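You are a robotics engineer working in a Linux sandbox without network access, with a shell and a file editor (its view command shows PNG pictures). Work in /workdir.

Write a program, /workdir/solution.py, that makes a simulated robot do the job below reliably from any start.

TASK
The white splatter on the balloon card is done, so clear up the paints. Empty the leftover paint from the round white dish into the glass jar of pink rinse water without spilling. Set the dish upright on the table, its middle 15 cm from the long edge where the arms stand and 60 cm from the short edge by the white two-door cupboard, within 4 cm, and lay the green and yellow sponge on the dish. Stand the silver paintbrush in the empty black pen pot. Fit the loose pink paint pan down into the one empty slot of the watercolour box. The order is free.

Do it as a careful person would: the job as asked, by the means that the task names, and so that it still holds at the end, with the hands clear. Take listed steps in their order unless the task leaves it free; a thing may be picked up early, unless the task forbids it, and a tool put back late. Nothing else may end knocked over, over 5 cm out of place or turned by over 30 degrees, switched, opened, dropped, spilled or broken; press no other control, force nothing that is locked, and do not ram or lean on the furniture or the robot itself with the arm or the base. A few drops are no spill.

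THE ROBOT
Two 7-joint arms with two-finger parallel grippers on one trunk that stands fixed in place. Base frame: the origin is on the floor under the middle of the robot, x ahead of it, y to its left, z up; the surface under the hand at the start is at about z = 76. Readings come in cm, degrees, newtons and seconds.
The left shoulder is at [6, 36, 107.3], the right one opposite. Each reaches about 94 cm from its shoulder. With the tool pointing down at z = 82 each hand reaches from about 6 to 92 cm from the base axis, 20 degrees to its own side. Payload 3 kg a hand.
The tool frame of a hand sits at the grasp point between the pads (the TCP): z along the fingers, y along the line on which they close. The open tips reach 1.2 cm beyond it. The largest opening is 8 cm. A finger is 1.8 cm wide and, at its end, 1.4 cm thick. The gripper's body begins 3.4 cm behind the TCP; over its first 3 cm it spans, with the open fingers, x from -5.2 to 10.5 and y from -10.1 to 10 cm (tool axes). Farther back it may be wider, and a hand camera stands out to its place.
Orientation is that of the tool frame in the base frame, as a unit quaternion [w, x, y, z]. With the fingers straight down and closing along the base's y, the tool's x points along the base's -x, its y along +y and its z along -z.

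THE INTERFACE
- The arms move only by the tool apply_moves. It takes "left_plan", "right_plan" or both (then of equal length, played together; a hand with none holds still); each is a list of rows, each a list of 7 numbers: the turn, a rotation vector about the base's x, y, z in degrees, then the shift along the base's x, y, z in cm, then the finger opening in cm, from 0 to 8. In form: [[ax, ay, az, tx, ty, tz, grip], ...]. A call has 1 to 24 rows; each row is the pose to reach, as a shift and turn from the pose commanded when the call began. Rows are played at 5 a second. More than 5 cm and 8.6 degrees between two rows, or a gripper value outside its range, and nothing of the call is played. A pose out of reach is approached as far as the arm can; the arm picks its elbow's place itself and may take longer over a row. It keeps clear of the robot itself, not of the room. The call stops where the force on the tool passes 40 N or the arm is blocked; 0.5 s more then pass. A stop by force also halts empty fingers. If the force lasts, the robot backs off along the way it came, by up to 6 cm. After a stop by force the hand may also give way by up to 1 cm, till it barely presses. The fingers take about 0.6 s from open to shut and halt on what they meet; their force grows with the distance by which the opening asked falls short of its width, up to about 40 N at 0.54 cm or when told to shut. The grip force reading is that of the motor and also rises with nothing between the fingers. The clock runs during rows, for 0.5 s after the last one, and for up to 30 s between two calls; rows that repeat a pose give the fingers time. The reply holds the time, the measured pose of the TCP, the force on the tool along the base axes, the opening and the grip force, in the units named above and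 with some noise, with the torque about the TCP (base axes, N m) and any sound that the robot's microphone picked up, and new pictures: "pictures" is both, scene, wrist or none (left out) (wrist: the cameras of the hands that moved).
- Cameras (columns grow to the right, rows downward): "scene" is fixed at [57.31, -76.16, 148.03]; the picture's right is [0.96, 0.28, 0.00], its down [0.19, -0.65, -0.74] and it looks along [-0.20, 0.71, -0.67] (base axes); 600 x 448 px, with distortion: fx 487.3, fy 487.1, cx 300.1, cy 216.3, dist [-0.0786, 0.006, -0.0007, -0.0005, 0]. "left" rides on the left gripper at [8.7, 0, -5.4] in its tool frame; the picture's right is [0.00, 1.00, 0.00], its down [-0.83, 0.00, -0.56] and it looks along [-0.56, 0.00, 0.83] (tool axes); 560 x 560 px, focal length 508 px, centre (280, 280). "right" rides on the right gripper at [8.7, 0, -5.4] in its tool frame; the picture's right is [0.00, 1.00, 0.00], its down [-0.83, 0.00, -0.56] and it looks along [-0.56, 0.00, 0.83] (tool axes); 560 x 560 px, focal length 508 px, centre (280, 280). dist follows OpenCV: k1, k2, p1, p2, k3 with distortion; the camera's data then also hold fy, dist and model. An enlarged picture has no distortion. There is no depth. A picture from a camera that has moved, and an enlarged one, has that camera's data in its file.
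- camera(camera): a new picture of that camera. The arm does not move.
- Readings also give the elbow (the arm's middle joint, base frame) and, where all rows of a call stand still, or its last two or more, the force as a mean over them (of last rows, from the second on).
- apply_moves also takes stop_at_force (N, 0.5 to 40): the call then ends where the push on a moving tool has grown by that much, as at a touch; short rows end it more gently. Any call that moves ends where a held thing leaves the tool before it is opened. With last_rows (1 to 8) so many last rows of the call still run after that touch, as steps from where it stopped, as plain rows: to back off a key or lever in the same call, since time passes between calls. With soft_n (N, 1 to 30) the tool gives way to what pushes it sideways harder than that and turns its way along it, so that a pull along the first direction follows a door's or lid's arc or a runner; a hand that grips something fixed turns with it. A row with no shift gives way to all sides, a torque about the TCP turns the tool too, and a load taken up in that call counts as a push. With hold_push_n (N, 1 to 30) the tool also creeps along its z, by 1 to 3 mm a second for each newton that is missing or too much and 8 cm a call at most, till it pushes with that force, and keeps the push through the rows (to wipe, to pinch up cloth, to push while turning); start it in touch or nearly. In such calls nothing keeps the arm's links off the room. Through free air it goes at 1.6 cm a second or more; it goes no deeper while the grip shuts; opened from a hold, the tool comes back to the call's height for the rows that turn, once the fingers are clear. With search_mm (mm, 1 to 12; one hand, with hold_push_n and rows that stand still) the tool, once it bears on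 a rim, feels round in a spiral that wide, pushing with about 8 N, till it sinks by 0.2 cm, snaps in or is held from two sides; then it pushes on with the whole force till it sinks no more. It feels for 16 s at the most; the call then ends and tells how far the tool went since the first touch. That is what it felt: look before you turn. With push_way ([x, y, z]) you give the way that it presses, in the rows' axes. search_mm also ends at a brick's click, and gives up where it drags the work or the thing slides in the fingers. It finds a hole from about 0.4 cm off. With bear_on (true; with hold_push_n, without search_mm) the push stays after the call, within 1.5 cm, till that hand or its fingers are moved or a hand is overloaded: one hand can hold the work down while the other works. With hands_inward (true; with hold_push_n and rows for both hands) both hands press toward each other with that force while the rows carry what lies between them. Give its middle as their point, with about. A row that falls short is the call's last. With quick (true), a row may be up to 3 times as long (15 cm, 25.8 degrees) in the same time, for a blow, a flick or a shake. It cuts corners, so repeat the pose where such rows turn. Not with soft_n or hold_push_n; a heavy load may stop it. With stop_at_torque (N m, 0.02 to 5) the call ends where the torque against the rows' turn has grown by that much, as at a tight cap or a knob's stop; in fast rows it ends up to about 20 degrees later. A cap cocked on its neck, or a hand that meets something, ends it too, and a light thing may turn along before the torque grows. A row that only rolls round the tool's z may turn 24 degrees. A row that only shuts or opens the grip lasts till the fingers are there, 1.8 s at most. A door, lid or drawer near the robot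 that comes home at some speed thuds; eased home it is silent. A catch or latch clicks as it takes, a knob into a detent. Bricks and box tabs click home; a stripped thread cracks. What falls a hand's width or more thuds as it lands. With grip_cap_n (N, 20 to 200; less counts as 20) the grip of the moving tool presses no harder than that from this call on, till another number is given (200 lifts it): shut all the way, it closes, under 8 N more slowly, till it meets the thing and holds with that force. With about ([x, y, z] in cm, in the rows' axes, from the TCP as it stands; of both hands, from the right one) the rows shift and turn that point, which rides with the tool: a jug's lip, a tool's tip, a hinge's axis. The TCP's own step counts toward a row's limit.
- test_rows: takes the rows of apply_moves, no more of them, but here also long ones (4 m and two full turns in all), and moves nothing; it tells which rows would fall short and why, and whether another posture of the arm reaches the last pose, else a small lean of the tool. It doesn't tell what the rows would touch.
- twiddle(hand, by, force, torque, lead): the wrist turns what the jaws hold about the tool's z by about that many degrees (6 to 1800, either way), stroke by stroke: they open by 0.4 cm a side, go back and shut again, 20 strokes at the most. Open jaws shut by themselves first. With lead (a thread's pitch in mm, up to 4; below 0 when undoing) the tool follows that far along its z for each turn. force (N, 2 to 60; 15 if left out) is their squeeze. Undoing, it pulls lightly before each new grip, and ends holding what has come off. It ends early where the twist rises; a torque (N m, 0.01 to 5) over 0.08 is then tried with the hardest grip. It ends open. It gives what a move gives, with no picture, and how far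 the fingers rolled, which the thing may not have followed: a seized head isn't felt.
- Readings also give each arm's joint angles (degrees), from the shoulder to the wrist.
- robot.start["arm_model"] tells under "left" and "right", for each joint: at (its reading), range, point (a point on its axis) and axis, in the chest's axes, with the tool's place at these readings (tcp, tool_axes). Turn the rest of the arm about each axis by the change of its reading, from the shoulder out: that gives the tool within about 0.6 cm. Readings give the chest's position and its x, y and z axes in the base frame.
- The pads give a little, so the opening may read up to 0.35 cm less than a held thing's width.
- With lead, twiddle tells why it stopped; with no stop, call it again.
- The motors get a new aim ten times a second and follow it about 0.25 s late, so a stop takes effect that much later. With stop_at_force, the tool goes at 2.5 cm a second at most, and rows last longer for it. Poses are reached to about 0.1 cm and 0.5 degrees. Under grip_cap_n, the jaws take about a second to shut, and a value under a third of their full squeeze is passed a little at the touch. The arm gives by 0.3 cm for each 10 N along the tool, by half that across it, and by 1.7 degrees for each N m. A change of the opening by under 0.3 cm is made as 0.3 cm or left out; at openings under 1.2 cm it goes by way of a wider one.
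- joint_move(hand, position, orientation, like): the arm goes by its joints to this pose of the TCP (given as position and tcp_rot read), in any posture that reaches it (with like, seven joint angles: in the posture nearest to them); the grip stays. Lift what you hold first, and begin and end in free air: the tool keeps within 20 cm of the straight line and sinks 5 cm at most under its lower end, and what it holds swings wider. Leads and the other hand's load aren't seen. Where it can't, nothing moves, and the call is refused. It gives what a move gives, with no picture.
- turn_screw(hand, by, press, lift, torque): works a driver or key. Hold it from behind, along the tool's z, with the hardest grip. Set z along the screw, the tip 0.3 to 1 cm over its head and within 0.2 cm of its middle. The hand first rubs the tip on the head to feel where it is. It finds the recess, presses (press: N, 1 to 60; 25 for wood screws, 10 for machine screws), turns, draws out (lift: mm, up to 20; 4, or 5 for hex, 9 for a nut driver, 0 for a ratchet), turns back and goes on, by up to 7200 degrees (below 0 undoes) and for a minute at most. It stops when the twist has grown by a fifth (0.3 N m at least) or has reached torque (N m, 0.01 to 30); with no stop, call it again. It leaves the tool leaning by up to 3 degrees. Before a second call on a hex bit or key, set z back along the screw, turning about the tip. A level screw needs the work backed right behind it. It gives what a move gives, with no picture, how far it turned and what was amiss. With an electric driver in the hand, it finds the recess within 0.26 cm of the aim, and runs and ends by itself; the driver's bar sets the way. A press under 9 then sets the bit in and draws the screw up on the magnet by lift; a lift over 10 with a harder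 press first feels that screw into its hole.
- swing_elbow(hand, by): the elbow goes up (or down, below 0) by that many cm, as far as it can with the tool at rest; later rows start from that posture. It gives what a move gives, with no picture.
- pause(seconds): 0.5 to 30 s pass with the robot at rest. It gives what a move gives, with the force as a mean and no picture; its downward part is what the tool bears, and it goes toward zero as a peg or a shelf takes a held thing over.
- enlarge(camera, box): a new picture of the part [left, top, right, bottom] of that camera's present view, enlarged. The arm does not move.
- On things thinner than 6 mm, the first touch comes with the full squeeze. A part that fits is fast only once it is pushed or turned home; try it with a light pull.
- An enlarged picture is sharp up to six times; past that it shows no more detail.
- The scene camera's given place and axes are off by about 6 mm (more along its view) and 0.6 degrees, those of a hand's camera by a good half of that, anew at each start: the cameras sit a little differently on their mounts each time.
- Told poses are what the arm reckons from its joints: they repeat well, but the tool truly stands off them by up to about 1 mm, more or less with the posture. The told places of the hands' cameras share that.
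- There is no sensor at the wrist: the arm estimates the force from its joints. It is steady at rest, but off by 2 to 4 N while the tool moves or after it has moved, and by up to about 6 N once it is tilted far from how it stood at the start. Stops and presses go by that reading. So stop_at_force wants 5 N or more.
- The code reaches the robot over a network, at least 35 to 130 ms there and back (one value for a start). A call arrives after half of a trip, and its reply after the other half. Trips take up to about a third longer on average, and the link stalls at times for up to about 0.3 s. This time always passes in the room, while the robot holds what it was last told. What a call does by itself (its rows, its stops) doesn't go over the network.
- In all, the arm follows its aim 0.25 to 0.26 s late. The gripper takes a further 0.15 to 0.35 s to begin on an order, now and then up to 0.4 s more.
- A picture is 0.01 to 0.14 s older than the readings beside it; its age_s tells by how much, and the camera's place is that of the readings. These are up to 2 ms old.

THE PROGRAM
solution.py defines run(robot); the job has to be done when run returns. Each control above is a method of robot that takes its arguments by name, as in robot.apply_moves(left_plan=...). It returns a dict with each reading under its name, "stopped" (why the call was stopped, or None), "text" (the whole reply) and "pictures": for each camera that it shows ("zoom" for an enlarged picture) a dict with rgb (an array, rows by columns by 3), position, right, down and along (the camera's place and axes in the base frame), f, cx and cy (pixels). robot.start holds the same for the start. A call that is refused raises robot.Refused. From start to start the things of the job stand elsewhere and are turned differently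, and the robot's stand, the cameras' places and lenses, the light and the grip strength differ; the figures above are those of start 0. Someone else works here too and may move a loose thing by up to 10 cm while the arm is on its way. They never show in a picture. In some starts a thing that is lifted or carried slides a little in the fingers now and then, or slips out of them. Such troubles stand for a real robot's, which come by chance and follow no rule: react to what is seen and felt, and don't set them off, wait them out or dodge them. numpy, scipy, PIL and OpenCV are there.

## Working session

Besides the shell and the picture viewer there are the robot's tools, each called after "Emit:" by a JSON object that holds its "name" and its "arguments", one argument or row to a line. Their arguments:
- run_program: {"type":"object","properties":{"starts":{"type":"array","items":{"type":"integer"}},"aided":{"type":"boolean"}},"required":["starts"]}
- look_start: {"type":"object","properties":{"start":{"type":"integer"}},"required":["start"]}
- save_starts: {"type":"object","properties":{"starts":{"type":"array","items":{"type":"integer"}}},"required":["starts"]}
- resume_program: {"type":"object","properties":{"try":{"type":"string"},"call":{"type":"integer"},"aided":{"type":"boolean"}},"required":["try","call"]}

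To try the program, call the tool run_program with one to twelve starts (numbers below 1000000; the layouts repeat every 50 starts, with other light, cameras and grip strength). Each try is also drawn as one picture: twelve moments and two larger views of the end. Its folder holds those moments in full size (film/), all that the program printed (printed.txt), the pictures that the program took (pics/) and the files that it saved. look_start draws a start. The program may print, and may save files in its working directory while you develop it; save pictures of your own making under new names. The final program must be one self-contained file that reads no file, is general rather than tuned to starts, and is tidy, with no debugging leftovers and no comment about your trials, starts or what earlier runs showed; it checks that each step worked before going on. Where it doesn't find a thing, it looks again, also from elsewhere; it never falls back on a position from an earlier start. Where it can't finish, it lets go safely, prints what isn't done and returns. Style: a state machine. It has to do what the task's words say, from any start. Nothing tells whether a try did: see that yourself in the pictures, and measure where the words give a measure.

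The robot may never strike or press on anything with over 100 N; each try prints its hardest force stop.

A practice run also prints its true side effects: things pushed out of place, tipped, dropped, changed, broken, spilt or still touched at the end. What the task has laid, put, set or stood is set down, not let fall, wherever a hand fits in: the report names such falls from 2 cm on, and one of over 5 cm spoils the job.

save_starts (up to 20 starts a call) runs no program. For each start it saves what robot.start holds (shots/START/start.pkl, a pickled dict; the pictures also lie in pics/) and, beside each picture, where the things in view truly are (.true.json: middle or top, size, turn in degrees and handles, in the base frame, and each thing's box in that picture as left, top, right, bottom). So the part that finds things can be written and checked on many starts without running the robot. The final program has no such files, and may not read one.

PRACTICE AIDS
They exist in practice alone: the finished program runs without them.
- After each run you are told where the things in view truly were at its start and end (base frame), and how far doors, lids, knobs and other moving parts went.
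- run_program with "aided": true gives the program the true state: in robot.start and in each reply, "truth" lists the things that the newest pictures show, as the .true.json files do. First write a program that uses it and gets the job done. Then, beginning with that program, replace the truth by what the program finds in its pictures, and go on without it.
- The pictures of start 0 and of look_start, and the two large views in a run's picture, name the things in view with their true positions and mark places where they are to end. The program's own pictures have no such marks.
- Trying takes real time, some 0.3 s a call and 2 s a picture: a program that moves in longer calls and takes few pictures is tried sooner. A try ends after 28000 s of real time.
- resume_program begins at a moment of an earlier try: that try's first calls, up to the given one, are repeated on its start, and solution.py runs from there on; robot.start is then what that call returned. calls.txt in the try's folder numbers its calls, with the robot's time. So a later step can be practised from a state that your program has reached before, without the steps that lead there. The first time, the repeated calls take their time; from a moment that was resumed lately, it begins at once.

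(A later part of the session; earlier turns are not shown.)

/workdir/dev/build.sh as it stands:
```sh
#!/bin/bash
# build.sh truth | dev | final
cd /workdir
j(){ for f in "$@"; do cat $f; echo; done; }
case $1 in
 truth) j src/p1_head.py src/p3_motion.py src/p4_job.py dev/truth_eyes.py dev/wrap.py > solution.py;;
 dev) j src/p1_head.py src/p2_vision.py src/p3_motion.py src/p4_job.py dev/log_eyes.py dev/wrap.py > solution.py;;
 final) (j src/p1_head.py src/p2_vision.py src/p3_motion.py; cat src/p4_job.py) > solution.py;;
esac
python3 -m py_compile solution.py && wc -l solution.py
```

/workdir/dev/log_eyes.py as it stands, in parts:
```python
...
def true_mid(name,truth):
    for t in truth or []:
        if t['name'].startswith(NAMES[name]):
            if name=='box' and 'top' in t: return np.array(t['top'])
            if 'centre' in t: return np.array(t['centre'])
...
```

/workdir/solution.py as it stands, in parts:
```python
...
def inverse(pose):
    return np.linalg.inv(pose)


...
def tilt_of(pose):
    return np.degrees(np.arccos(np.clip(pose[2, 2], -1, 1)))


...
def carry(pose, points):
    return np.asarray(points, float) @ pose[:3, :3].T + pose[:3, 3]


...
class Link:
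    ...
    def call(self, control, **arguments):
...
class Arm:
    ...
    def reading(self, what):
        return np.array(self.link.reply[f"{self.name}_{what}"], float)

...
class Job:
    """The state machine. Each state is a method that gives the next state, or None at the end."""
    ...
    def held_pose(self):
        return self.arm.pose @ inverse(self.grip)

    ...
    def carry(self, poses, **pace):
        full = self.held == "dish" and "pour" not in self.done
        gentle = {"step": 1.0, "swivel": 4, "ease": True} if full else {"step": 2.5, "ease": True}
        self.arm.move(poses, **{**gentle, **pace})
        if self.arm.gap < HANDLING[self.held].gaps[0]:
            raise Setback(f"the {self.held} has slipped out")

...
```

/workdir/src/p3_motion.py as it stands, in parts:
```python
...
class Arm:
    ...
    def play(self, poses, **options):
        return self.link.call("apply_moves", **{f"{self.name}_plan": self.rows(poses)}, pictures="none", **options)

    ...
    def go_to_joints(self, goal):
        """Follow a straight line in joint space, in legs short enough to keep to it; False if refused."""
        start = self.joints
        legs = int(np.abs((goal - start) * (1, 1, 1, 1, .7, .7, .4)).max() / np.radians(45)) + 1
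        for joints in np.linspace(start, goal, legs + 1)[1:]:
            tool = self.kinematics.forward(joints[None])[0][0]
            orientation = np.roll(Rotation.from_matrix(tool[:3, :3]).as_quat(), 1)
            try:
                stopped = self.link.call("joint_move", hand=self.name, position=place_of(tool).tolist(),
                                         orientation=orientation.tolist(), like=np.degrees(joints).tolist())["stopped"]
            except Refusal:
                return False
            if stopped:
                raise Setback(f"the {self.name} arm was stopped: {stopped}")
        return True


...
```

```bash
cd /workdir; ls runs/035_start33/pics | grep png | tr '\n' ' ' | cut -c1-1200; echo; sed -n 40,125p runs/035_start33/calls.txt | tr '\n' ';' | sed 's/apply_moves/am/g; s/joint_move/jm/g'; cat dev/m.py
```

```text
000_left.png 000_right.png 000_scene.png 007_left.png 010_left.png 013_left.png 017_left.png 020_left.png 029_right.png 032_right.png 036_right.png 045_right.png 047_right.png 054_right.png 059_right.png 060_left.png 061_right.png 063_right.png 064_right.png 070_right.png 078_right.png 114_left.png 124_right.png 160_left.png 164_left.png 175_right.png 181_left.png 185_left.png 188_left.png 195_right.png 199_right.png 204_right.png 210_right.png 215_right.png 226_left.png 235_right.png 269_left.png 276_left.png 290_right.png 303_left.png 315_right.png 329_left.png 331_left.png 336_left.png 343_left.png 344_right.png 345_left.png 347_right.png 349_right.png 351_right.png 353_right.png 355_right.png 357_right.png 362_left.png 366_left.png 377_left.png 382_left.png 384_left.png 390_left.png 394_left.png 395_right.png 396_left.png 398_right.png 400_right.png 404_right.png 408_left.png 414_left.png 416_left.png 425_right.png 426_left.png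 428_right.png 430_right.png 433_right.png 437_left.png 443_left.png 448_left.png 

40 76.0 s am;41 77.9 s am;42 79.0 s pause;43 81.1 s am;44 81.2 s camera;45 81.7 s test_rows;46 85.8 s am;47 89.8 s am;48 90.0 s camera;49 90.4 s camera;50 90.6 s camera;51 92.8 s am;52 93.0 s camera;53 93.4 s camera;54 95.6 s am;55 100.0 s am;56 104.5 s am;57 104.6 s camera;58 106.8 s am;59 108.8 s am;60 110.5 s am;61 111.5 s jm;62 112.5 s jm;63 112.7 s test_rows;64 112.8 s camera;65 115.0 s am;66 116.8 s am;67 119.5 s am;68 120.7 s am;69 122.0 s am;70 124.3 s am;71 125.4 s am;72 126.4 s am;73 129.1 s am;74 130.3 s am;75 131.4 s am;76 133.8 s am;77 134.9 s am;78 135.9 s am;79 138.6 s am;80 139.8 s am;81 140.9 s am;82 143.5 s am;83 144.6 s am;84 146.2 s am;85 147.7 s am;86 150.6 s jm;87 153.0 s jm;88 155.2 s jm;89 158.3 s jm;90 161.2 s jm;91 163.2 s jm;92 165.2 s jm;93 165.4 s camera;94 169.3 s jm;95 171.0 s jm;96 172.7 s jm;97 175.3 s jm;98 178.0 s jm;99 180.6 s jm;100 183.8 s jm;101 183.9 s test_rows;102 184.0 s camera;103 186.6 s am;104 188.4 s am;105 191.1 s am;106 192.3 s am;107 193.4 s am;108 195.8 s am;109 196.8 s am;110 197.9 s am;111 200.5 s am;112 201.8 s am;113 202.8 s am;114 205.5 s am;115 206.5 s am;116 207.6 s am;117 210.2 s am;118 211.4 s am;119 212.7 s am;120 215.8 s am;121 216.8 s am;122 218.4 s am;123 219.9 s am;124 223.4 s jm;125 225.9 s jm;import sys,cv2,numpy as np
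d=sys.argv[1]; S=int(sys.argv[2]); ims=[]
import glob
for n in sys.argv[3:]:
    f=glob.glob(f'/workdir/runs/{d}/pics/{int(n):03d}_*.png')[0]; im=cv2.resize(cv2.imread(f),(S,S),interpolation=cv2.INTER_AREA); cv2.putText(im,f.split('/')[-1][:-4],(3,20),0,.6,(0,255,255),2); ims.append(im)
c=min(len(ims),1700//S); ims+=[0*ims[0]]*(-len(ims)%c)
cv2.imwrite('/workdir/view/a.png',np.vstack([np.hstack(ims[i:i+c]) for i in range(0,len(ims),c)]))
```

```bash
cd /workdir; python3 dev/m.py 035_start33 560 54 61 63 70 78 114 124 175 195
```

```text
(no output)
```

View /workdir/view/a.png

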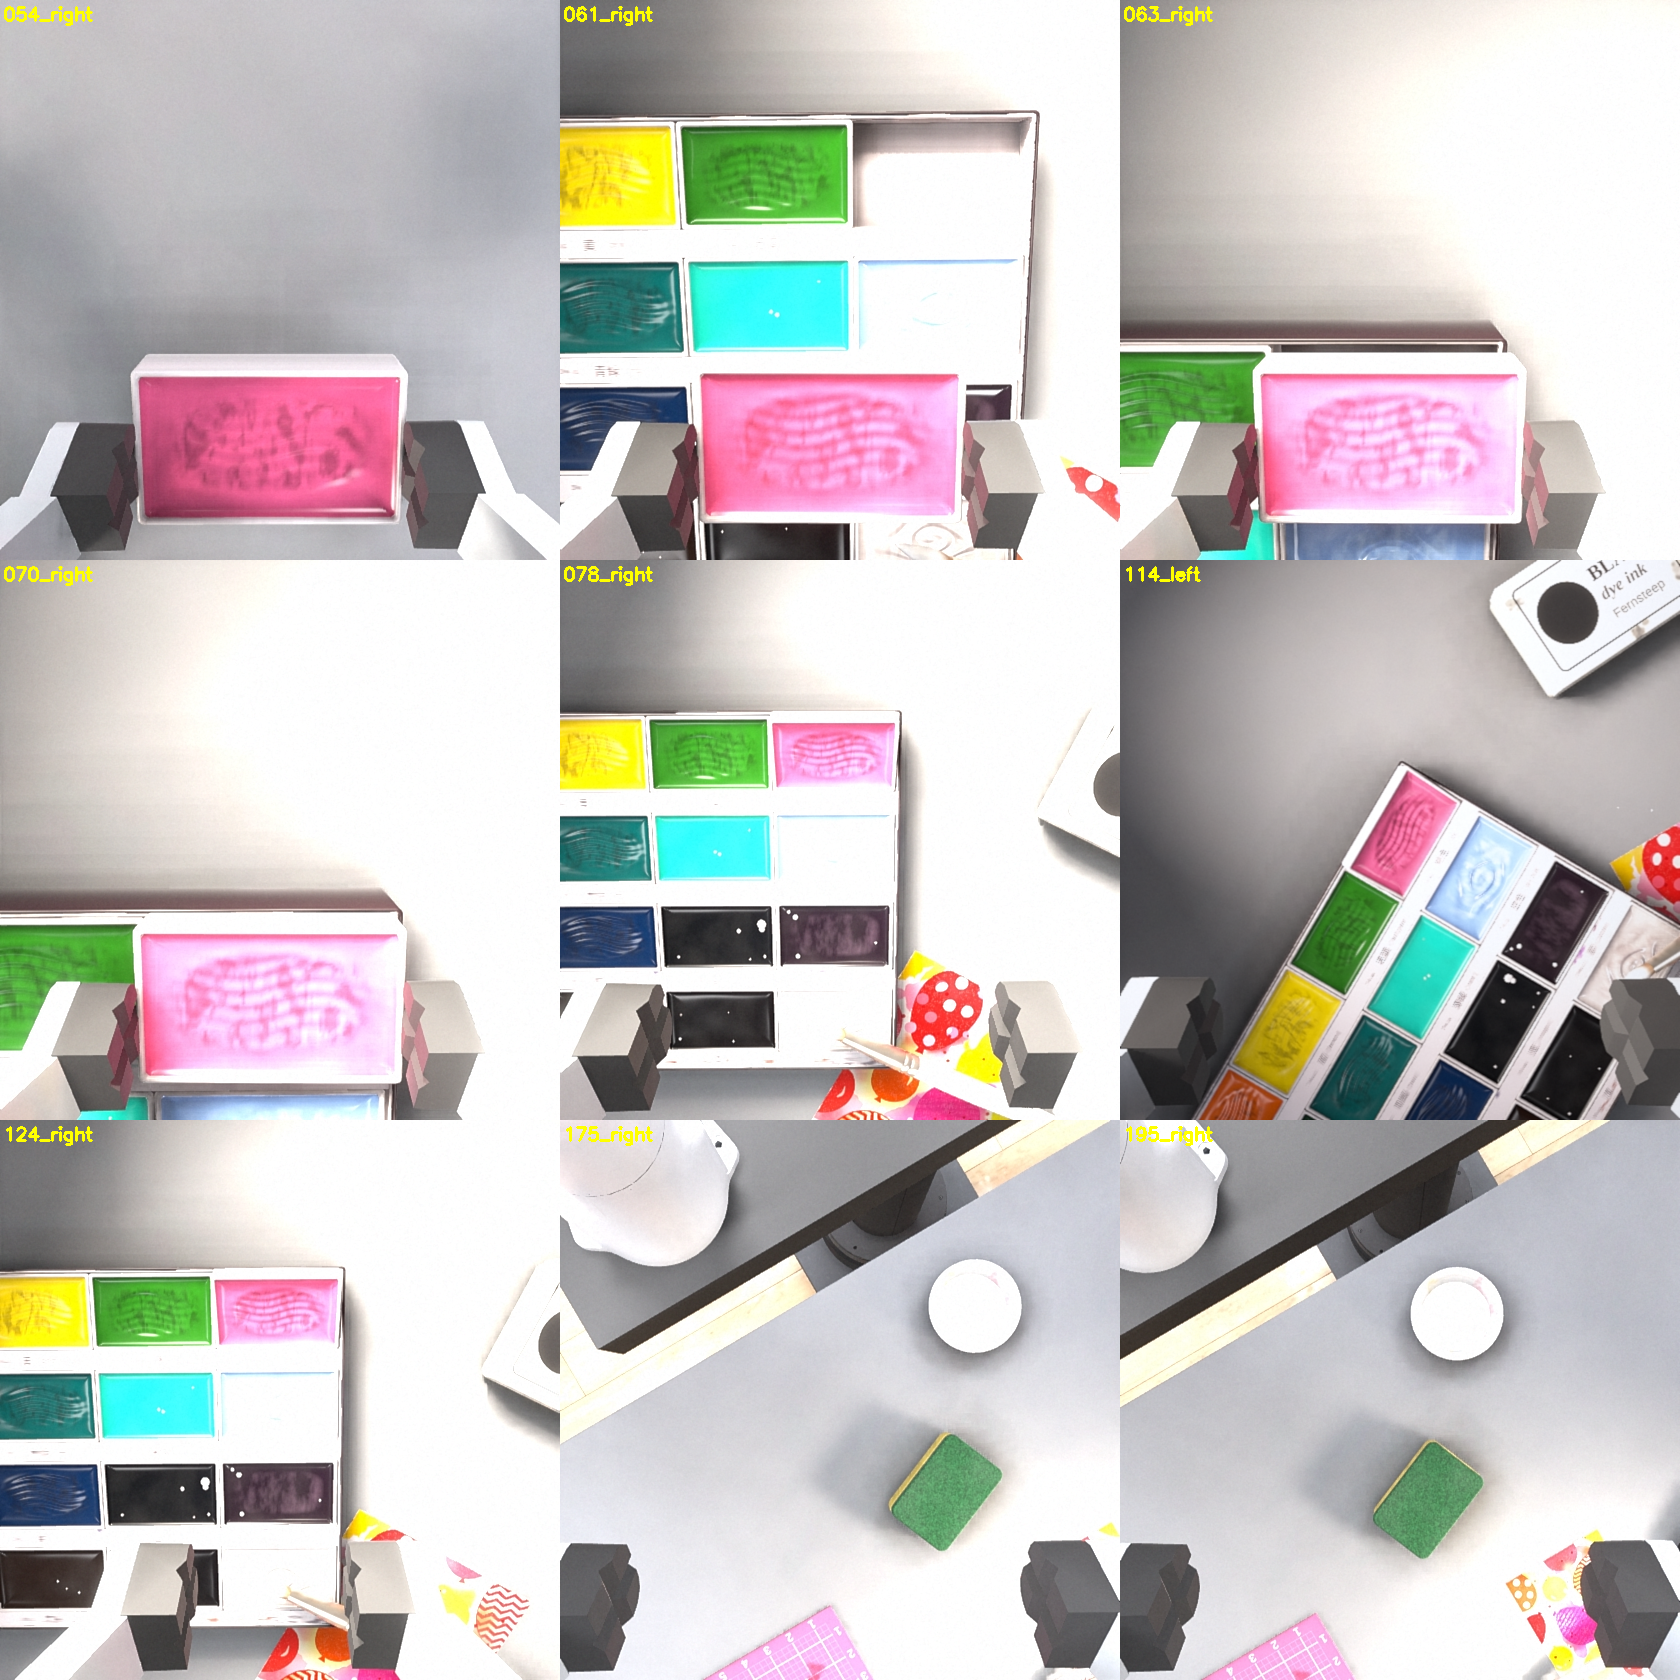

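```bash
cd /workdir; bash dev/build.sh dev; cat >> solution.py <<'E'

_ins=Job.insert_pan
def ins(s):
    _f=s.arm.follow
    def f(poses,**k):
        r=_f(poses,**k); c=s.link.call("camera",camera=s.arm.name); t=c.get('truth'); slot=s.places['box']
        loc=lambda p:None if p is None else carry(inverse(slot),p).round(2)
        print('\n  follow',str(r)[:40],'est',loc(carry(s.held_pose(),(0,0,.55))),'tilt %.1f'%tilt_of(s.held_pose()),'true',loc(true_mid('pan',t)),'slot',loc(true_mid('box',t)),'slotz %.2f'%slot[2,3],s.arm.reading('wrist_force'))
        return r
    s.arm.follow=f
    try: r=_ins(s)
    finally: del s.arm.follow
    print('insert',r,carry(inverse(s.places['box']),carry(s.held_pose(),(0,0,.55))).round(2),tilt_of(s.held_pose()))
    return r
Job.insert_pan=ins
Job.take_dish=lambda s:None
E
```

```text
1784 solution.py
```

Emit:
{"name": "run_program", "arguments": {
  "starts": [33],
  "aided": true
}}

```text
start 33: the program ran to its end; ended at 150 s after 82 calls; force stops 0; side effects: none; picture: runs/036_start33/film.png
truly, at the start (base frame, cm): rose paint pan middle [32.8, -30.5, 76.6], turned 177.0 degrees; slot of the rose pan in the watercolour box top [78.6, -5.0, 76.8], turned -60.0 degrees; mixing dish middle [32.1, -15.2, 77.4], turned 109.0 degrees; rinsing jar middle [31.5, 31.9, 81.0], turned 58.0 degrees; craft table top [67.0, -20.0, 76.0], turned -90.0 degrees; round paintbrush middle [67.6, -20.1, 77.7], turned 90.0 degrees; pen pot top [75.8, 26.2, 76.4], turned -3.0 degrees; sponge middle [45.7, -26.3, 77.6]; ochre paint pan middle [56.7, 7.8, 77.3], turned -60.0 degrees; cobalt paint pan middle [60.4, 9.9, 77.3], turned -60.0 degrees
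truly, at the end (base frame, cm): rose paint pan middle [78.4, -4.8, 77.4], turned -60.0 degrees; slot of the rose pan in the watercolour box top [78.5, -4.9, 76.8], turned -60.0 degrees; mixing dish middle [32.1, -15.2, 77.4], turned 109.0 degrees; rinsing jar middle [31.5, 31.9, 81.0], turned 58.0 degrees; craft table top [67.0, -20.0, 76.0], turned -90.0 degrees; round paintbrush middle [67.6, -20.1, 77.7], turned 90.0 degrees; pen pot top [75.8, 26.2, 76.4], turned -3.0 degrees; sponge middle [45.7, -26.3, 77.6]; leaf green paint pan middle [75.7, -0.1, 77.4], turned -60.0 degrees; mint paint pan middle [72.1, -2.3, 77.4], turned -60.0 degrees; sky blue paint pan middle [74.8, -7.0, 77.4], turned -60.0 degrees; indigo paint pan middle [68.5, -4.4, 77.4], turned -60.0 degrees; purple paint pan middle [71.2, -9.1, 77.4], turned -60.0 degrees; teal paint pan middle [69.4, 2.5, 77.4], turned -60.0 degrees; lemon paint pan middle [73.0, 4.7, 77.4], turned -60.0 degrees; navy paint pan middle [65.7, 0.4, 77.4], turned -60.0 degrees
[cam 1.17 [-0.2  0.3 -0.2]] [cam 1.10 [ 0.2  0.2 -0.1]] @30:take_pan @43:fit_pan [rel [ 0.    0.06 -0.02]] 
  follow None est [ 0.32 -0.28  1.79] tilt 0.2 true [ 0.33 -0.27  1.74] slot [-0.01 -0.07 -1.16] slotz 77.96 [-0.5  0.1 -3. ]

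  follow None est [ 0.16 -0.16  1.34] tilt 8.4 true [ 0.16 -0.17  1.34] slot [-0.01 -0.07 -1.16] slotz 77.96 [-0.5  0.1  0.2]

  follow None est [-0.06  0.07  0.13] tilt 0.3 true [-0.05  0.07  0.14] slot [-0.05  0.07 -1.16] slotz 77.96 [-0.3 -0.3 -1.3]
insert True [-0.03  0.06  0.15] 0.26645304168849443
@62:press_pan [press -0.03] [press -0.04] [pan_is_in_slot False #18] Not done: empty the dish into the jar
Not done: set the dish at its place
Not done: lay the sponge on the dish
Not done: stand the brush in the pot
calls 82 wall 136 cpu 29
```

```bash
cd /workdir; cat src/p1_head.py > solution.py; cat >> solution.py <<'E'

def run(robot):
    np.set_printoptions(precision=2,suppress=True)
    r=robot.camera(camera="right")
    print([l for l in robot.start['text'].split('\n') if l.startswith('right') or 'stop' in l])
    r2=robot.pause(seconds=.5)
    print(r2['right_position'],r2['right_tcp_rot'],r2['right_wrist_force'],r2['right_finger_gap'])
    for t in r['truth']:
        if t['name'].startswith(('rose','slot')): print({k:v for k,v in t.items() if k!='box'})
E
```

```text
(no output)
```

Emit:
{"name": "resume_program", "arguments": {
  "try": "035_start33",
  "call": 54,
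  "aided": true
}}

```text
start 33: the program ran to its end; ended at 97 s after 2 calls; force stops 0; side effects: pan rose is still touched; picture: runs/037_start33/film.png
truly, at the start (base frame, cm): rose paint pan middle [32.8, -30.5, 76.6], turned 177.0 degrees; slot of the rose pan in the watercolour box top [78.6, -5.0, 76.8], turned -60.0 degrees; mixing dish middle [32.1, -15.2, 77.4], turned 109.0 degrees; rinsing jar middle [31.5, 31.9, 81.0], turned 58.0 degrees; craft table top [67.0, -20.0, 76.0], turned -90.0 degrees; round paintbrush middle [67.6, -20.1, 77.7], turned 90.0 degrees; pen pot top [75.8, 26.2, 76.4], turned -3.0 degrees; sponge middle [45.7, -26.3, 77.6]; ochre paint pan middle [56.7, 7.8, 77.3], turned -60.0 degrees; cobalt paint pan middle [60.4, 9.9, 77.3], turned -60.0 degrees
truly, at the end (base frame, cm): rose paint pan middle [79.0, -5.1, 79.7], turned -61.0 degrees; slot of the rose pan in the watercolour box top [78.6, -5.0, 76.8], turned -60.0 degrees; mixing dish middle [32.1, -15.2, 77.4], turned 109.0 degrees; rinsing jar middle [31.5, 31.9, 81.0], turned 58.0 degrees; round paintbrush middle [67.6, -20.1, 77.7], turned 90.0 degrees; pen pot top [75.8, 26.2, 76.4], turned -3.0 degrees; sponge middle [45.7, -26.3, 77.6]; sky blue paint pan middle [74.9, -7.1, 77.4], turned -60.0 degrees; leaf green paint pan middle [75.8, -0.2, 77.4], turned -60.0 degrees; mint paint pan middle [72.2, -2.3, 77.4], turned -60.0 degrees; purple paint pan middle [71.2, -9.2, 77.4], turned -60.0 degrees; indigo paint pan middle [68.5, -4.4, 77.4], turned -60.0 degrees; lemon paint pan middle [73.1, 4.5, 77.4], turned -60.0 degrees; teal paint pan middle [69.5, 2.4, 77.4], turned -60.0 degrees; white paint pan middle [67.6, -11.3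, 77.4], turned -60.0 degrees; watercolour box middle [67.3, 1.2, 77.0], turned -60.0 degrees
['right_position: [78.46, -5.34, 81.17]', 'right_tcp_rot: [-0.036, 0.926, 0.256, 0.274]', 'right_wrist_force: [-0.4, -0.4, -2.6]', 'right_torque: [-0.04, -0.24, 0.12]', 'right_finger_gap: 5.36', 'right_grasp_force: 39.1', 'right_joint angles: [12.4, 54.5, 9.6, 87.2, -31.3, 7.8, -165.1]', 'right_elbow: [35.4, -28.09, 119.0]', "right joints allow a turn about the tool's z of: [350.0, -60.0]"]
[78.46, -5.35, 81.17] [-0.036, 0.926, 0.256, 0.274] [-0.4, -0.4, -2.6] 5.36
{'name': 'rose paint pan', 'centre': [79.0, -5.1, 79.7], 'size': [5.5, 3.3, 1.1], 'yaw': -61.0, 'tilt': 7, 'foot_top_z': [78.8, 80.6]}
{'name': 'slot of the rose pan in the watercolour box', 'top': [78.6, -5.0, 76.8], 'size': [5.5, 3.3], 'yaw': -60.0}
```

Emit:
{"name": "resume_program", "arguments": {
  "try": "035_start33",
  "call": 55,
  "aided": true
}}

```text
start 33: the program ran to its end; ended at 101 s after 2 calls; force stops 0; side effects: pan rose is still touched; picture: runs/038_start33/film.png
truly, at the start (base frame, cm): rose paint pan middle [32.8, -30.5, 76.6], turned 177.0 degrees; slot of the rose pan in the watercolour box top [78.6, -5.0, 76.8], turned -60.0 degrees; mixing dish middle [32.1, -15.2, 77.4], turned 109.0 degrees; rinsing jar middle [31.5, 31.9, 81.0], turned 58.0 degrees; craft table top [67.0, -20.0, 76.0], turned -90.0 degrees; round paintbrush middle [67.6, -20.1, 77.7], turned 90.0 degrees; pen pot top [75.8, 26.2, 76.4], turned -3.0 degrees; sponge middle [45.7, -26.3, 77.6]; ochre paint pan middle [56.7, 7.8, 77.3], turned -60.0 degrees; cobalt paint pan middle [60.4, 9.9, 77.3], turned -60.0 degrees
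truly, at the end (base frame, cm): rose paint pan middle [78.7, -5.0, 78.8], turned -61.0 degrees; slot of the rose pan in the watercolour box top [78.6, -5.0, 76.8], turned -60.0 degrees; mixing dish middle [32.1, -15.2, 77.4], turned 109.0 degrees; rinsing jar middle [31.5, 31.9, 81.0], turned 58.0 degrees; craft table top [67.0, -20.0, 76.0], turned -90.0 degrees; round paintbrush middle [67.6, -20.1, 77.7], turned 90.0 degrees; pen pot top [75.8, 26.2, 76.4], turned -3.0 degrees; sponge middle [45.7, -26.3, 77.6]; sky blue paint pan middle [74.9, -7.1, 77.4], turned -60.0 degrees; leaf green paint pan middle [75.8, -0.2, 77.4], turned -60.0 degrees; mint paint pan middle [72.2, -2.3, 77.4], turned -60.0 degrees; purple paint pan middle [71.2, -9.2, 77.4], turned -60.0 degrees; indigo paint pan middle [68.5, -4.4, 77.4], turned -60.0 degrees; lemon paint pan middle [73.1, 4.5, 77.4], turned -60.0 degrees; teal paint pan middle [69.5, 2.4, 77.4], turned -60.0 degrees; white paint pan middle [67.6, -11.3, 77.4], turned -60.0 degrees
['right_position: [78.13, -5.21, 80.28]', 'right_tcp_rot: [-0.038, 0.927, 0.251, 0.277]', 'right_wrist_force: [-0.6, 0.6, -0.7]', 'right_torque: [-0.07, -0.12, 0.01]', 'right_finger_gap: 5.36', 'right_grasp_force: 39.1', 'right_joint angles: [13.5, 55.2, 8.3, 87.4, -31.7, 6.1, -163.5]', 'right_elbow: [35.5, -27.69, 118.6]', "right joints allow a turn about the tool's z of: [350.0, -60.0]"]
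[78.12, -5.21, 80.27] [-0.038, 0.927, 0.251, 0.277] [-0.6, 0.5, -0.6] 5.36
{'name': 'rose paint pan', 'centre': [78.7, -5.0, 78.8], 'size': [5.5, 3.3, 1.1], 'yaw': -61.0, 'tilt': 7, 'foot_top_z': [77.9, 79.7]}
{'name': 'slot of the rose pan in the watercolour box', 'top': [78.6, -5.0, 76.8], 'size': [5.5, 3.3], 'yaw': -60.0}
```

Emit:
{"name": "resume_program", "arguments": {
  "try": "035_start33",
  "call": 56,
  "aided": true
}}

```text
start 33: the program ran to its end; ended at 106 s after 2 calls; force stops 0; side effects: pan rose is still touched; picture: runs/039_start33/film.png
truly, at the start (base frame, cm): rose paint pan middle [32.8, -30.5, 76.6], turned 177.0 degrees; slot of the rose pan in the watercolour box top [78.6, -5.0, 76.8], turned -60.0 degrees; mixing dish middle [32.1, -15.2, 77.4], turned 109.0 degrees; rinsing jar middle [31.5, 31.9, 81.0], turned 58.0 degrees; craft table top [67.0, -20.0, 76.0], turned -90.0 degrees; round paintbrush middle [67.6, -20.1, 77.7], turned 90.0 degrees; pen pot top [75.8, 26.2, 76.4], turned -3.0 degrees; sponge middle [45.7, -26.3, 77.6]; ochre paint pan middle [56.7, 7.8, 77.3], turned -60.0 degrees; cobalt paint pan middle [60.4, 9.9, 77.3], turned -60.0 degrees
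truly, at the end (base frame, cm): rose paint pan middle [78.7, -4.9, 78.6], turned -60.0 degrees; slot of the rose pan in the watercolour box top [78.6, -5.0, 76.8], turned -60.0 degrees; mixing dish middle [32.1, -15.2, 77.4], turned 109.0 degrees; rinsing jar middle [31.5, 31.9, 81.0], turned 58.0 degrees; craft table top [67.0, -20.0, 76.0], turned -90.0 degrees; round paintbrush middle [67.6, -20.1, 77.7], turned 90.0 degrees; pen pot top [75.8, 26.2, 76.4], turned -3.0 degrees; sponge middle [45.7, -26.3, 77.6]; sky blue paint pan middle [74.9, -7.1, 77.4], turned -60.0 degrees; leaf green paint pan middle [75.8, -0.2, 77.3], turned -60.0 degrees; mint paint pan middle [72.2, -2.3, 77.4], turned -60.0 degrees; purple paint pan middle [71.2, -9.2, 77.4], turned -60.0 degrees; indigo paint pan middle [68.5, -4.4, 77.4], turned -60.0 degrees; lemon paint pan middle [73.1, 4.5, 77.3], turned -60.0 degrees; teal paint pan middle [69.5, 2.4, 77.4], turned -60.0 degrees; white paint pan middle [67.6, -11.3, 77.4], turned -60.0 degrees
['right_position: [78.4, -5.18, 80.14]', 'right_tcp_rot: [-0.055, 0.943, 0.25, 0.213]', 'right_wrist_force: [-1.0, -0.3, 1.5]', 'right_torque: [-0.02, -0.05, 0.08]', 'right_finger_gap: 5.36', 'right_grasp_force: 39.0', 'right_joint angles: [7.2, 57.1, 17.8, 83.1, -27.8, 18.0, -171.1]', 'right_elbow: [36.2, -29.59, 117.9]', "right joints allow a turn about the tool's z of: [340.0, -50.0]"]
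[78.4, -5.18, 80.14] [-0.055, 0.943, 0.25, 0.213] [-0.8, -0.3, 1.5] 5.36
{'name': 'rose paint pan', 'centre': [78.7, -4.9, 78.6], 'size': [5.5, 3.3, 1.1], 'yaw': -60.0, 'tilt': 2, 'foot_top_z': [78.0, 79.2]}
{'name': 'slot of the rose pan in the watercolour box', 'top': [78.6, -5.0, 76.8], 'size': [5.5, 3.3], 'yaw': -60.0}
```

Emit:
{"name": "resume_program", "arguments": {
  "try": "035_start33",
  "call": 58,
  "aided": true
}}

```text
start 33: the program ran to its end; ended at 108 s after 2 calls; force stops 0; side effects: none; picture: runs/040_start33/film.png
truly, at the start (base frame, cm): rose paint pan middle [32.8, -30.5, 76.6], turned 177.0 degrees; slot of the rose pan in the watercolour box top [78.6, -5.0, 76.8], turned -60.0 degrees; mixing dish middle [32.1, -15.2, 77.4], turned 109.0 degrees; rinsing jar middle [31.5, 31.9, 81.0], turned 58.0 degrees; craft table top [67.0, -20.0, 76.0], turned -90.0 degrees; round paintbrush middle [67.6, -20.1, 77.7], turned 90.0 degrees; pen pot top [75.8, 26.2, 76.4], turned -3.0 degrees; sponge middle [45.7, -26.3, 77.6]; ochre paint pan middle [56.7, 7.8, 77.3], turned -60.0 degrees; cobalt paint pan middle [60.4, 9.9, 77.3], turned -60.0 degrees
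truly, at the end (base frame, cm): rose paint pan middle [78.6, -5.0, 78.0], turned -60.0 degrees; slot of the rose pan in the watercolour box top [78.6, -5.0, 76.8], turned -60.0 degrees; mixing dish middle [32.1, -15.2, 77.4], turned 109.0 degrees; rinsing jar middle [31.5, 31.9, 81.0], turned 58.0 degrees; craft table top [67.0, -20.0, 76.0], turned -90.0 degrees; round paintbrush middle [67.6, -20.1, 77.7], turned 90.0 degrees; pen pot top [75.8, 26.2, 76.4], turned -3.0 degrees; sponge middle [45.7, -26.3, 77.6]; sky blue paint pan middle [74.9, -7.1, 77.4], turned -60.0 degrees; leaf green paint pan middle [75.8, -0.2, 77.4], turned -60.0 degrees; mint paint pan middle [72.2, -2.3, 77.4], turned -60.0 degrees; purple paint pan middle [71.2, -9.2, 77.4], turned -60.0 degrees; indigo paint pan middle [68.5, -4.4, 77.4], turned -60.0 degrees; lemon paint pan middle [73.1, 4.5, 77.4], turned -60.0 degrees; teal paint pan middle [69.5, 2.4, 77.4], turned -60.0 degrees; white paint pan middle [67.6, -11.3, 77.4], turned -60.0 degrees
['right_position: [78.4, -5.18, 80.06]', 'right_tcp_rot: [-0.052, 0.944, 0.251, 0.209]', 'right_wrist_force: [-0.7, -0.9, -1.9]', 'right_mean force: [-0.87, -0.67, -0.79]', 'right_torque: [0.06, 0.01, 0.09]', 'right_finger_gap: 6.65', 'right_grasp_force: 0.1', 'right_joint angles: [7.4, 57.2, 17.6, 82.8, -27.8, 18.6, -171.1]', 'right_elbow: [36.2, -29.51, 117.81]', "right joints allow a turn about the tool's z of: [340.0, -50.0]"]
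[78.4, -5.18, 80.05] [-0.052, 0.944, 0.25, 0.209] [-0.6, -0.9, -1.9] 6.65
{'name': 'rose paint pan', 'centre': [78.6, -5.0, 78.0], 'size': [5.5, 3.3, 1.1], 'yaw': -60.0, 'tilt': 22, 'foot_top_z': [76.8, 79.1]}
{'name': 'slot of the rose pan in the watercolour box', 'top': [78.6, -5.0, 76.8], 'size': [5.5, 3.3], 'yaw': -60.0}
```

```bash
cd /workdir && ls && ls dev runs && wc -l src/*.py && cat dev/build.sh && cat src/p1_head.py
```

```text
__pycache__
dev
pics
runs
shots
solution.py
src
start0
view
dev:
base.py
build.sh
cornerfeat.py
cornerset.py
cornershow.py
cornertest.py
data.py
drops.py
e.py
e1.py
e2.py
e3.py
e4.py
e5.py
e6.py
e7.py
ed.py
lg.py
log_eyes.py
m.py
mont.py
moved.py
offline.py
p2_old.py
p4_old.py
replay.py
res1.py
stats.py
stood.py
stress.py
t1.py
t2.py
t_press.py
tri.py
truth_eyes.py
v.py
veval.py
wrap.py

runs:
012_start0
013_start0
013_start1
013_start2
013_start4
014_start1
015_start10
015_start11
015_start3
015_start5
015_start6
015_start7
015_start8
015_start9
016_start3
017_start9
018_start11
018_start3
018_start5
018_start9
019_start11
019_start3
019_start5
019_start9
020_start0
020_start1
020_start11
020_start2
020_start4
020_start6
020_start7
020_start8
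021_start0
021_start10
021_start12
021_start13
021_start14
021_start15
021_start16
021_start17
021_start18
021_start19
022_start18
022_start20
022_start21
022_start22
022_start23
022_start24
022_start25
022_start26
022_start27
022_start28
022_start29
023_start27
023_start50
023_start51
023_start52
023_start53
023_start54
023_start55
023_start56
023_start57
023_start58
024_start59
024_start60
024_start61
024_start62
024_start63
024_start64
024_start65
024_start66
024_start67
024_start68
024_start69
025_start70
025_start71
025_start72
025_start73
025_start74
025_start75
025_start76
025_start78
026_start100
026_start101
026_start102
026_start103
026_start104
026_start105
026_start106
026_start107
027_start108
027_start109
027_start110
027_start111
027_start112
027_start113
027_start114
027_start115
027_start116
027_start117
028_start116
029_start102
029_start103
029_start104
029_start107
029_start150
029_start151
029_start152
029_start153
030_start118
030_start119
030_start120
030_start121
030_start122
030_start123
030_start124
030_start125
030_start126
030_start127
030_start128
030_start129
031_start116
031_start120
031_start154
031_start155
031_start156
031_start157
031_start158
031_start159
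031_start160
031_start161
031_start162
031_start27
032_start163
032_start164
032_start165
032_start166
032_start167
032_start168
032_start169
032_start170
032_start171
032_start172
032_start173
032_start27
033_start165
034_start120
034_start165
034_start174
034_start175
034_start176
034_start177
034_start178
034_start179
034_start200
034_start201
034_start202
034_start203
035_start30
035_start31
035_start32
035_start33
035_start34
035_start35
035_start36
035_start37
035_start38
035_start39
036_start33
037_start33
038_start33
039_start33
040_start33
  143 src/p1_head.py
  499 src/p2_vision.py
  361 src/p3_motion.py
  685 src/p4_job.py
 1688 total
#!/bin/bash
# build.sh truth | dev | final
cd /workdir
j(){ for f in "$@"; do cat $f; echo; done; }
case $1 in
 truth) j src/p1_head.py src/p3_motion.py src/p4_job.py dev/truth_eyes.py dev/wrap.py > solution.py;;
 dev) j src/p1_head.py src/p2_vision.py src/p3_motion.py src/p4_job.py dev/log_eyes.py dev/wrap.py > solution.py;;
 final) (j src/p1_head.py src/p2_vision.py src/p3_motion.py; cat src/p4_job.py) > solution.py;;
esac
python3 -m py_compile solution.py && wc -l solution.py
"""Clear up the paints: fit the pink pan, empty and set the dish, lay the sponge, stand the brush.

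Lengths are in cm and angles in degrees unless noted; poses are 4x4 matrices in the base frame.
The file has four parts: shapes, vision, motion, and the state machine that does the job.
"""
from collections import Counter, namedtuple
from itertools import islice, product
from operator import attrgetter

import cv2
import numpy as np
from scipy.spatial.transform import Rotation

# ======================================================================== shapes

TABLE_Z = 76.0
DISH_GOAL = (15.0, -60.0)       # from the table's corner between the arms' edge and the cupboard's
DISH_RADIUS, DISH_HEIGHT, DISH_WALL_SLOPE = 4.25, 2.7, 26.0
JAR_RADIUS, JAR_NECK_RADIUS, JAR_HEIGHT = 4.3, 3.85, 10.0
POT_RADIUS, POT_HEIGHT, POT_FLOOR = 4.0, 9.8, 0.4
SPONGE_SIZE = (9.5, 6.5, 3.2)
PAN_SIZE = (3.3, 5.5, 1.1)
BRUSH_LENGTH, BRUSH_BALANCE = 21.7, 11.0
BOX_HEIGHT = 1.95
PAN_PITCH = (4.22, 5.51)
BOX_MIDDLE, BOX_HALF = (-6.7, 11.0), (8.6, 14.0)    # in the frame of the empty slot
SYMMETRY = {"pan": 180.0, "sponge": 180.0, "dish": 1e-6, "jar": 1e-6, "pot": 1e-6}    # periods of the yaw

# Furniture and supplies that the arms keep clear of, from the same corner of the table:
# (x from, x to, y from, y to, z from, z to), with z from the table top.
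KEEP_OUT = (
    (56, 90, -75, -53, 47, 58),     # head of the tall lamp
    (66, 90, -55, -14, 23, 37),     # panel lamp
    (58, 66, -39, -31, 0, 9),       # jar of clean water
    (51, 90, -21, 0, 0, 22),        # brush pot and bottles
    (74, 90, -109, -73, 0, 17),     # chest of drawers
    (57, 65, -110, -79, 0, 2),      # ink pads
    (30, 48, -31, -2, 0, 1.5),      # lid of the watercolour box
    (34, 72, -170, -116, 0, 9),     # stamps and heat tool
    (30, 90, 2, 60, 0, 28),         # cupboard
    (84, 99, -170, 60, 0, 99),      # wall
)
# Until that corner has been seen, the arms stay near the robot and high; these x and y are in the base frame.
UNEXPLORED = ((74, 200, -200, 200, 0, 99), (48, 200, -200, 200, 0, 28))

X, Y, Z = np.eye(3)
# An upright body: a rectangle of half sides `half` round `pose`, grown by `radius`.
Prism = namedtuple("Prism", "pose half radius bottom top")


def shift(x=0.0, y=0.0, z=0.0):
    pose = np.eye(4)
    pose[:3, 3] = x, y, z
    return pose


def turn(axis, degrees):
    pose = np.eye(4)
    pose[:3, :3] = cv2.Rodrigues(np.radians(degrees) * np.asarray(axis, float))[0]
    return pose


def frame(x, y, z, yaw=0.0):
    return shift(x, y, z) @ turn(Z, yaw)


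def inverse(pose):
    return np.linalg.inv(pose)


def place_of(pose):
    return pose[:3, 3]


def yaw_of(pose):
    return np.degrees(np.arctan2(pose[1, 0], pose[0, 0]))


def tilt_of(pose):
    return np.degrees(np.arccos(np.clip(pose[2, 2], -1, 1)))


def is_leaning(pose):
    return tilt_of(pose) > 12


def wrap(degrees, period=360.0):
    return (degrees + period / 2) % period - period / 2


def carry(pose, points):
    return np.asarray(points, float) @ pose[:3, :3].T + pose[:3, 3]


def raised(pose, by):
    return shift(z=by) @ pose


def at_height(pose, z):
    return raised(pose, z - pose[2, 3])


def upright(pose, z=TABLE_Z):
    return frame(pose[0, 3], pose[1, 3], z, yaw_of(pose))


def difference(a, b):
    """Distance and angle between two poses."""
    cosine = (np.trace(a[:3, :3].T @ b[:3, :3]) - 1) / 2
    return np.linalg.norm(place_of(a) - place_of(b)), np.degrees(np.arccos(np.clip(cosine, -1, 1)))


def apart(a, b):
    """Level distance between two poses."""
    return np.linalg.norm(a[:2, 3] - b[:2, 3])


def between(a, b, share):
    pose = np.eye(4)
    step = Rotation.from_matrix(b[:3, :3] @ a[:3, :3].T).as_rotvec()
    pose[:3, :3] = cv2.Rodrigues(step * share)[0] @ a[:3, :3]
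    pose[:3, 3] = place_of(a) + share * (place_of(b) - place_of(a))
    return pose


def distance_to_prisms(points, prisms):
    nearest = np.full(points.shape[:-1], np.inf)
    for prism in prisms:
        local = np.abs((points[..., :2] - prism.pose[:2, 3]) @ prism.pose[:2, :2]) - prism.half
        level = np.hypot(np.maximum(local[..., 0], 0), np.maximum(local[..., 1], 0)) - prism.radius
        upright = np.maximum(points[..., 2] - prism.top, prism.bottom - points[..., 2])
        outside = np.hypot(np.maximum(level, 0), np.maximum(upright, 0))
        nearest = np.minimum(nearest, outside + np.minimum(np.maximum(level, upright), 0))
    return nearest


class Setback(Exception):
    """A step did not work out; the state machine lets go, looks again and retries."""


class Refusal(Setback):
    """The robot refused a call, and nothing moved."""
```

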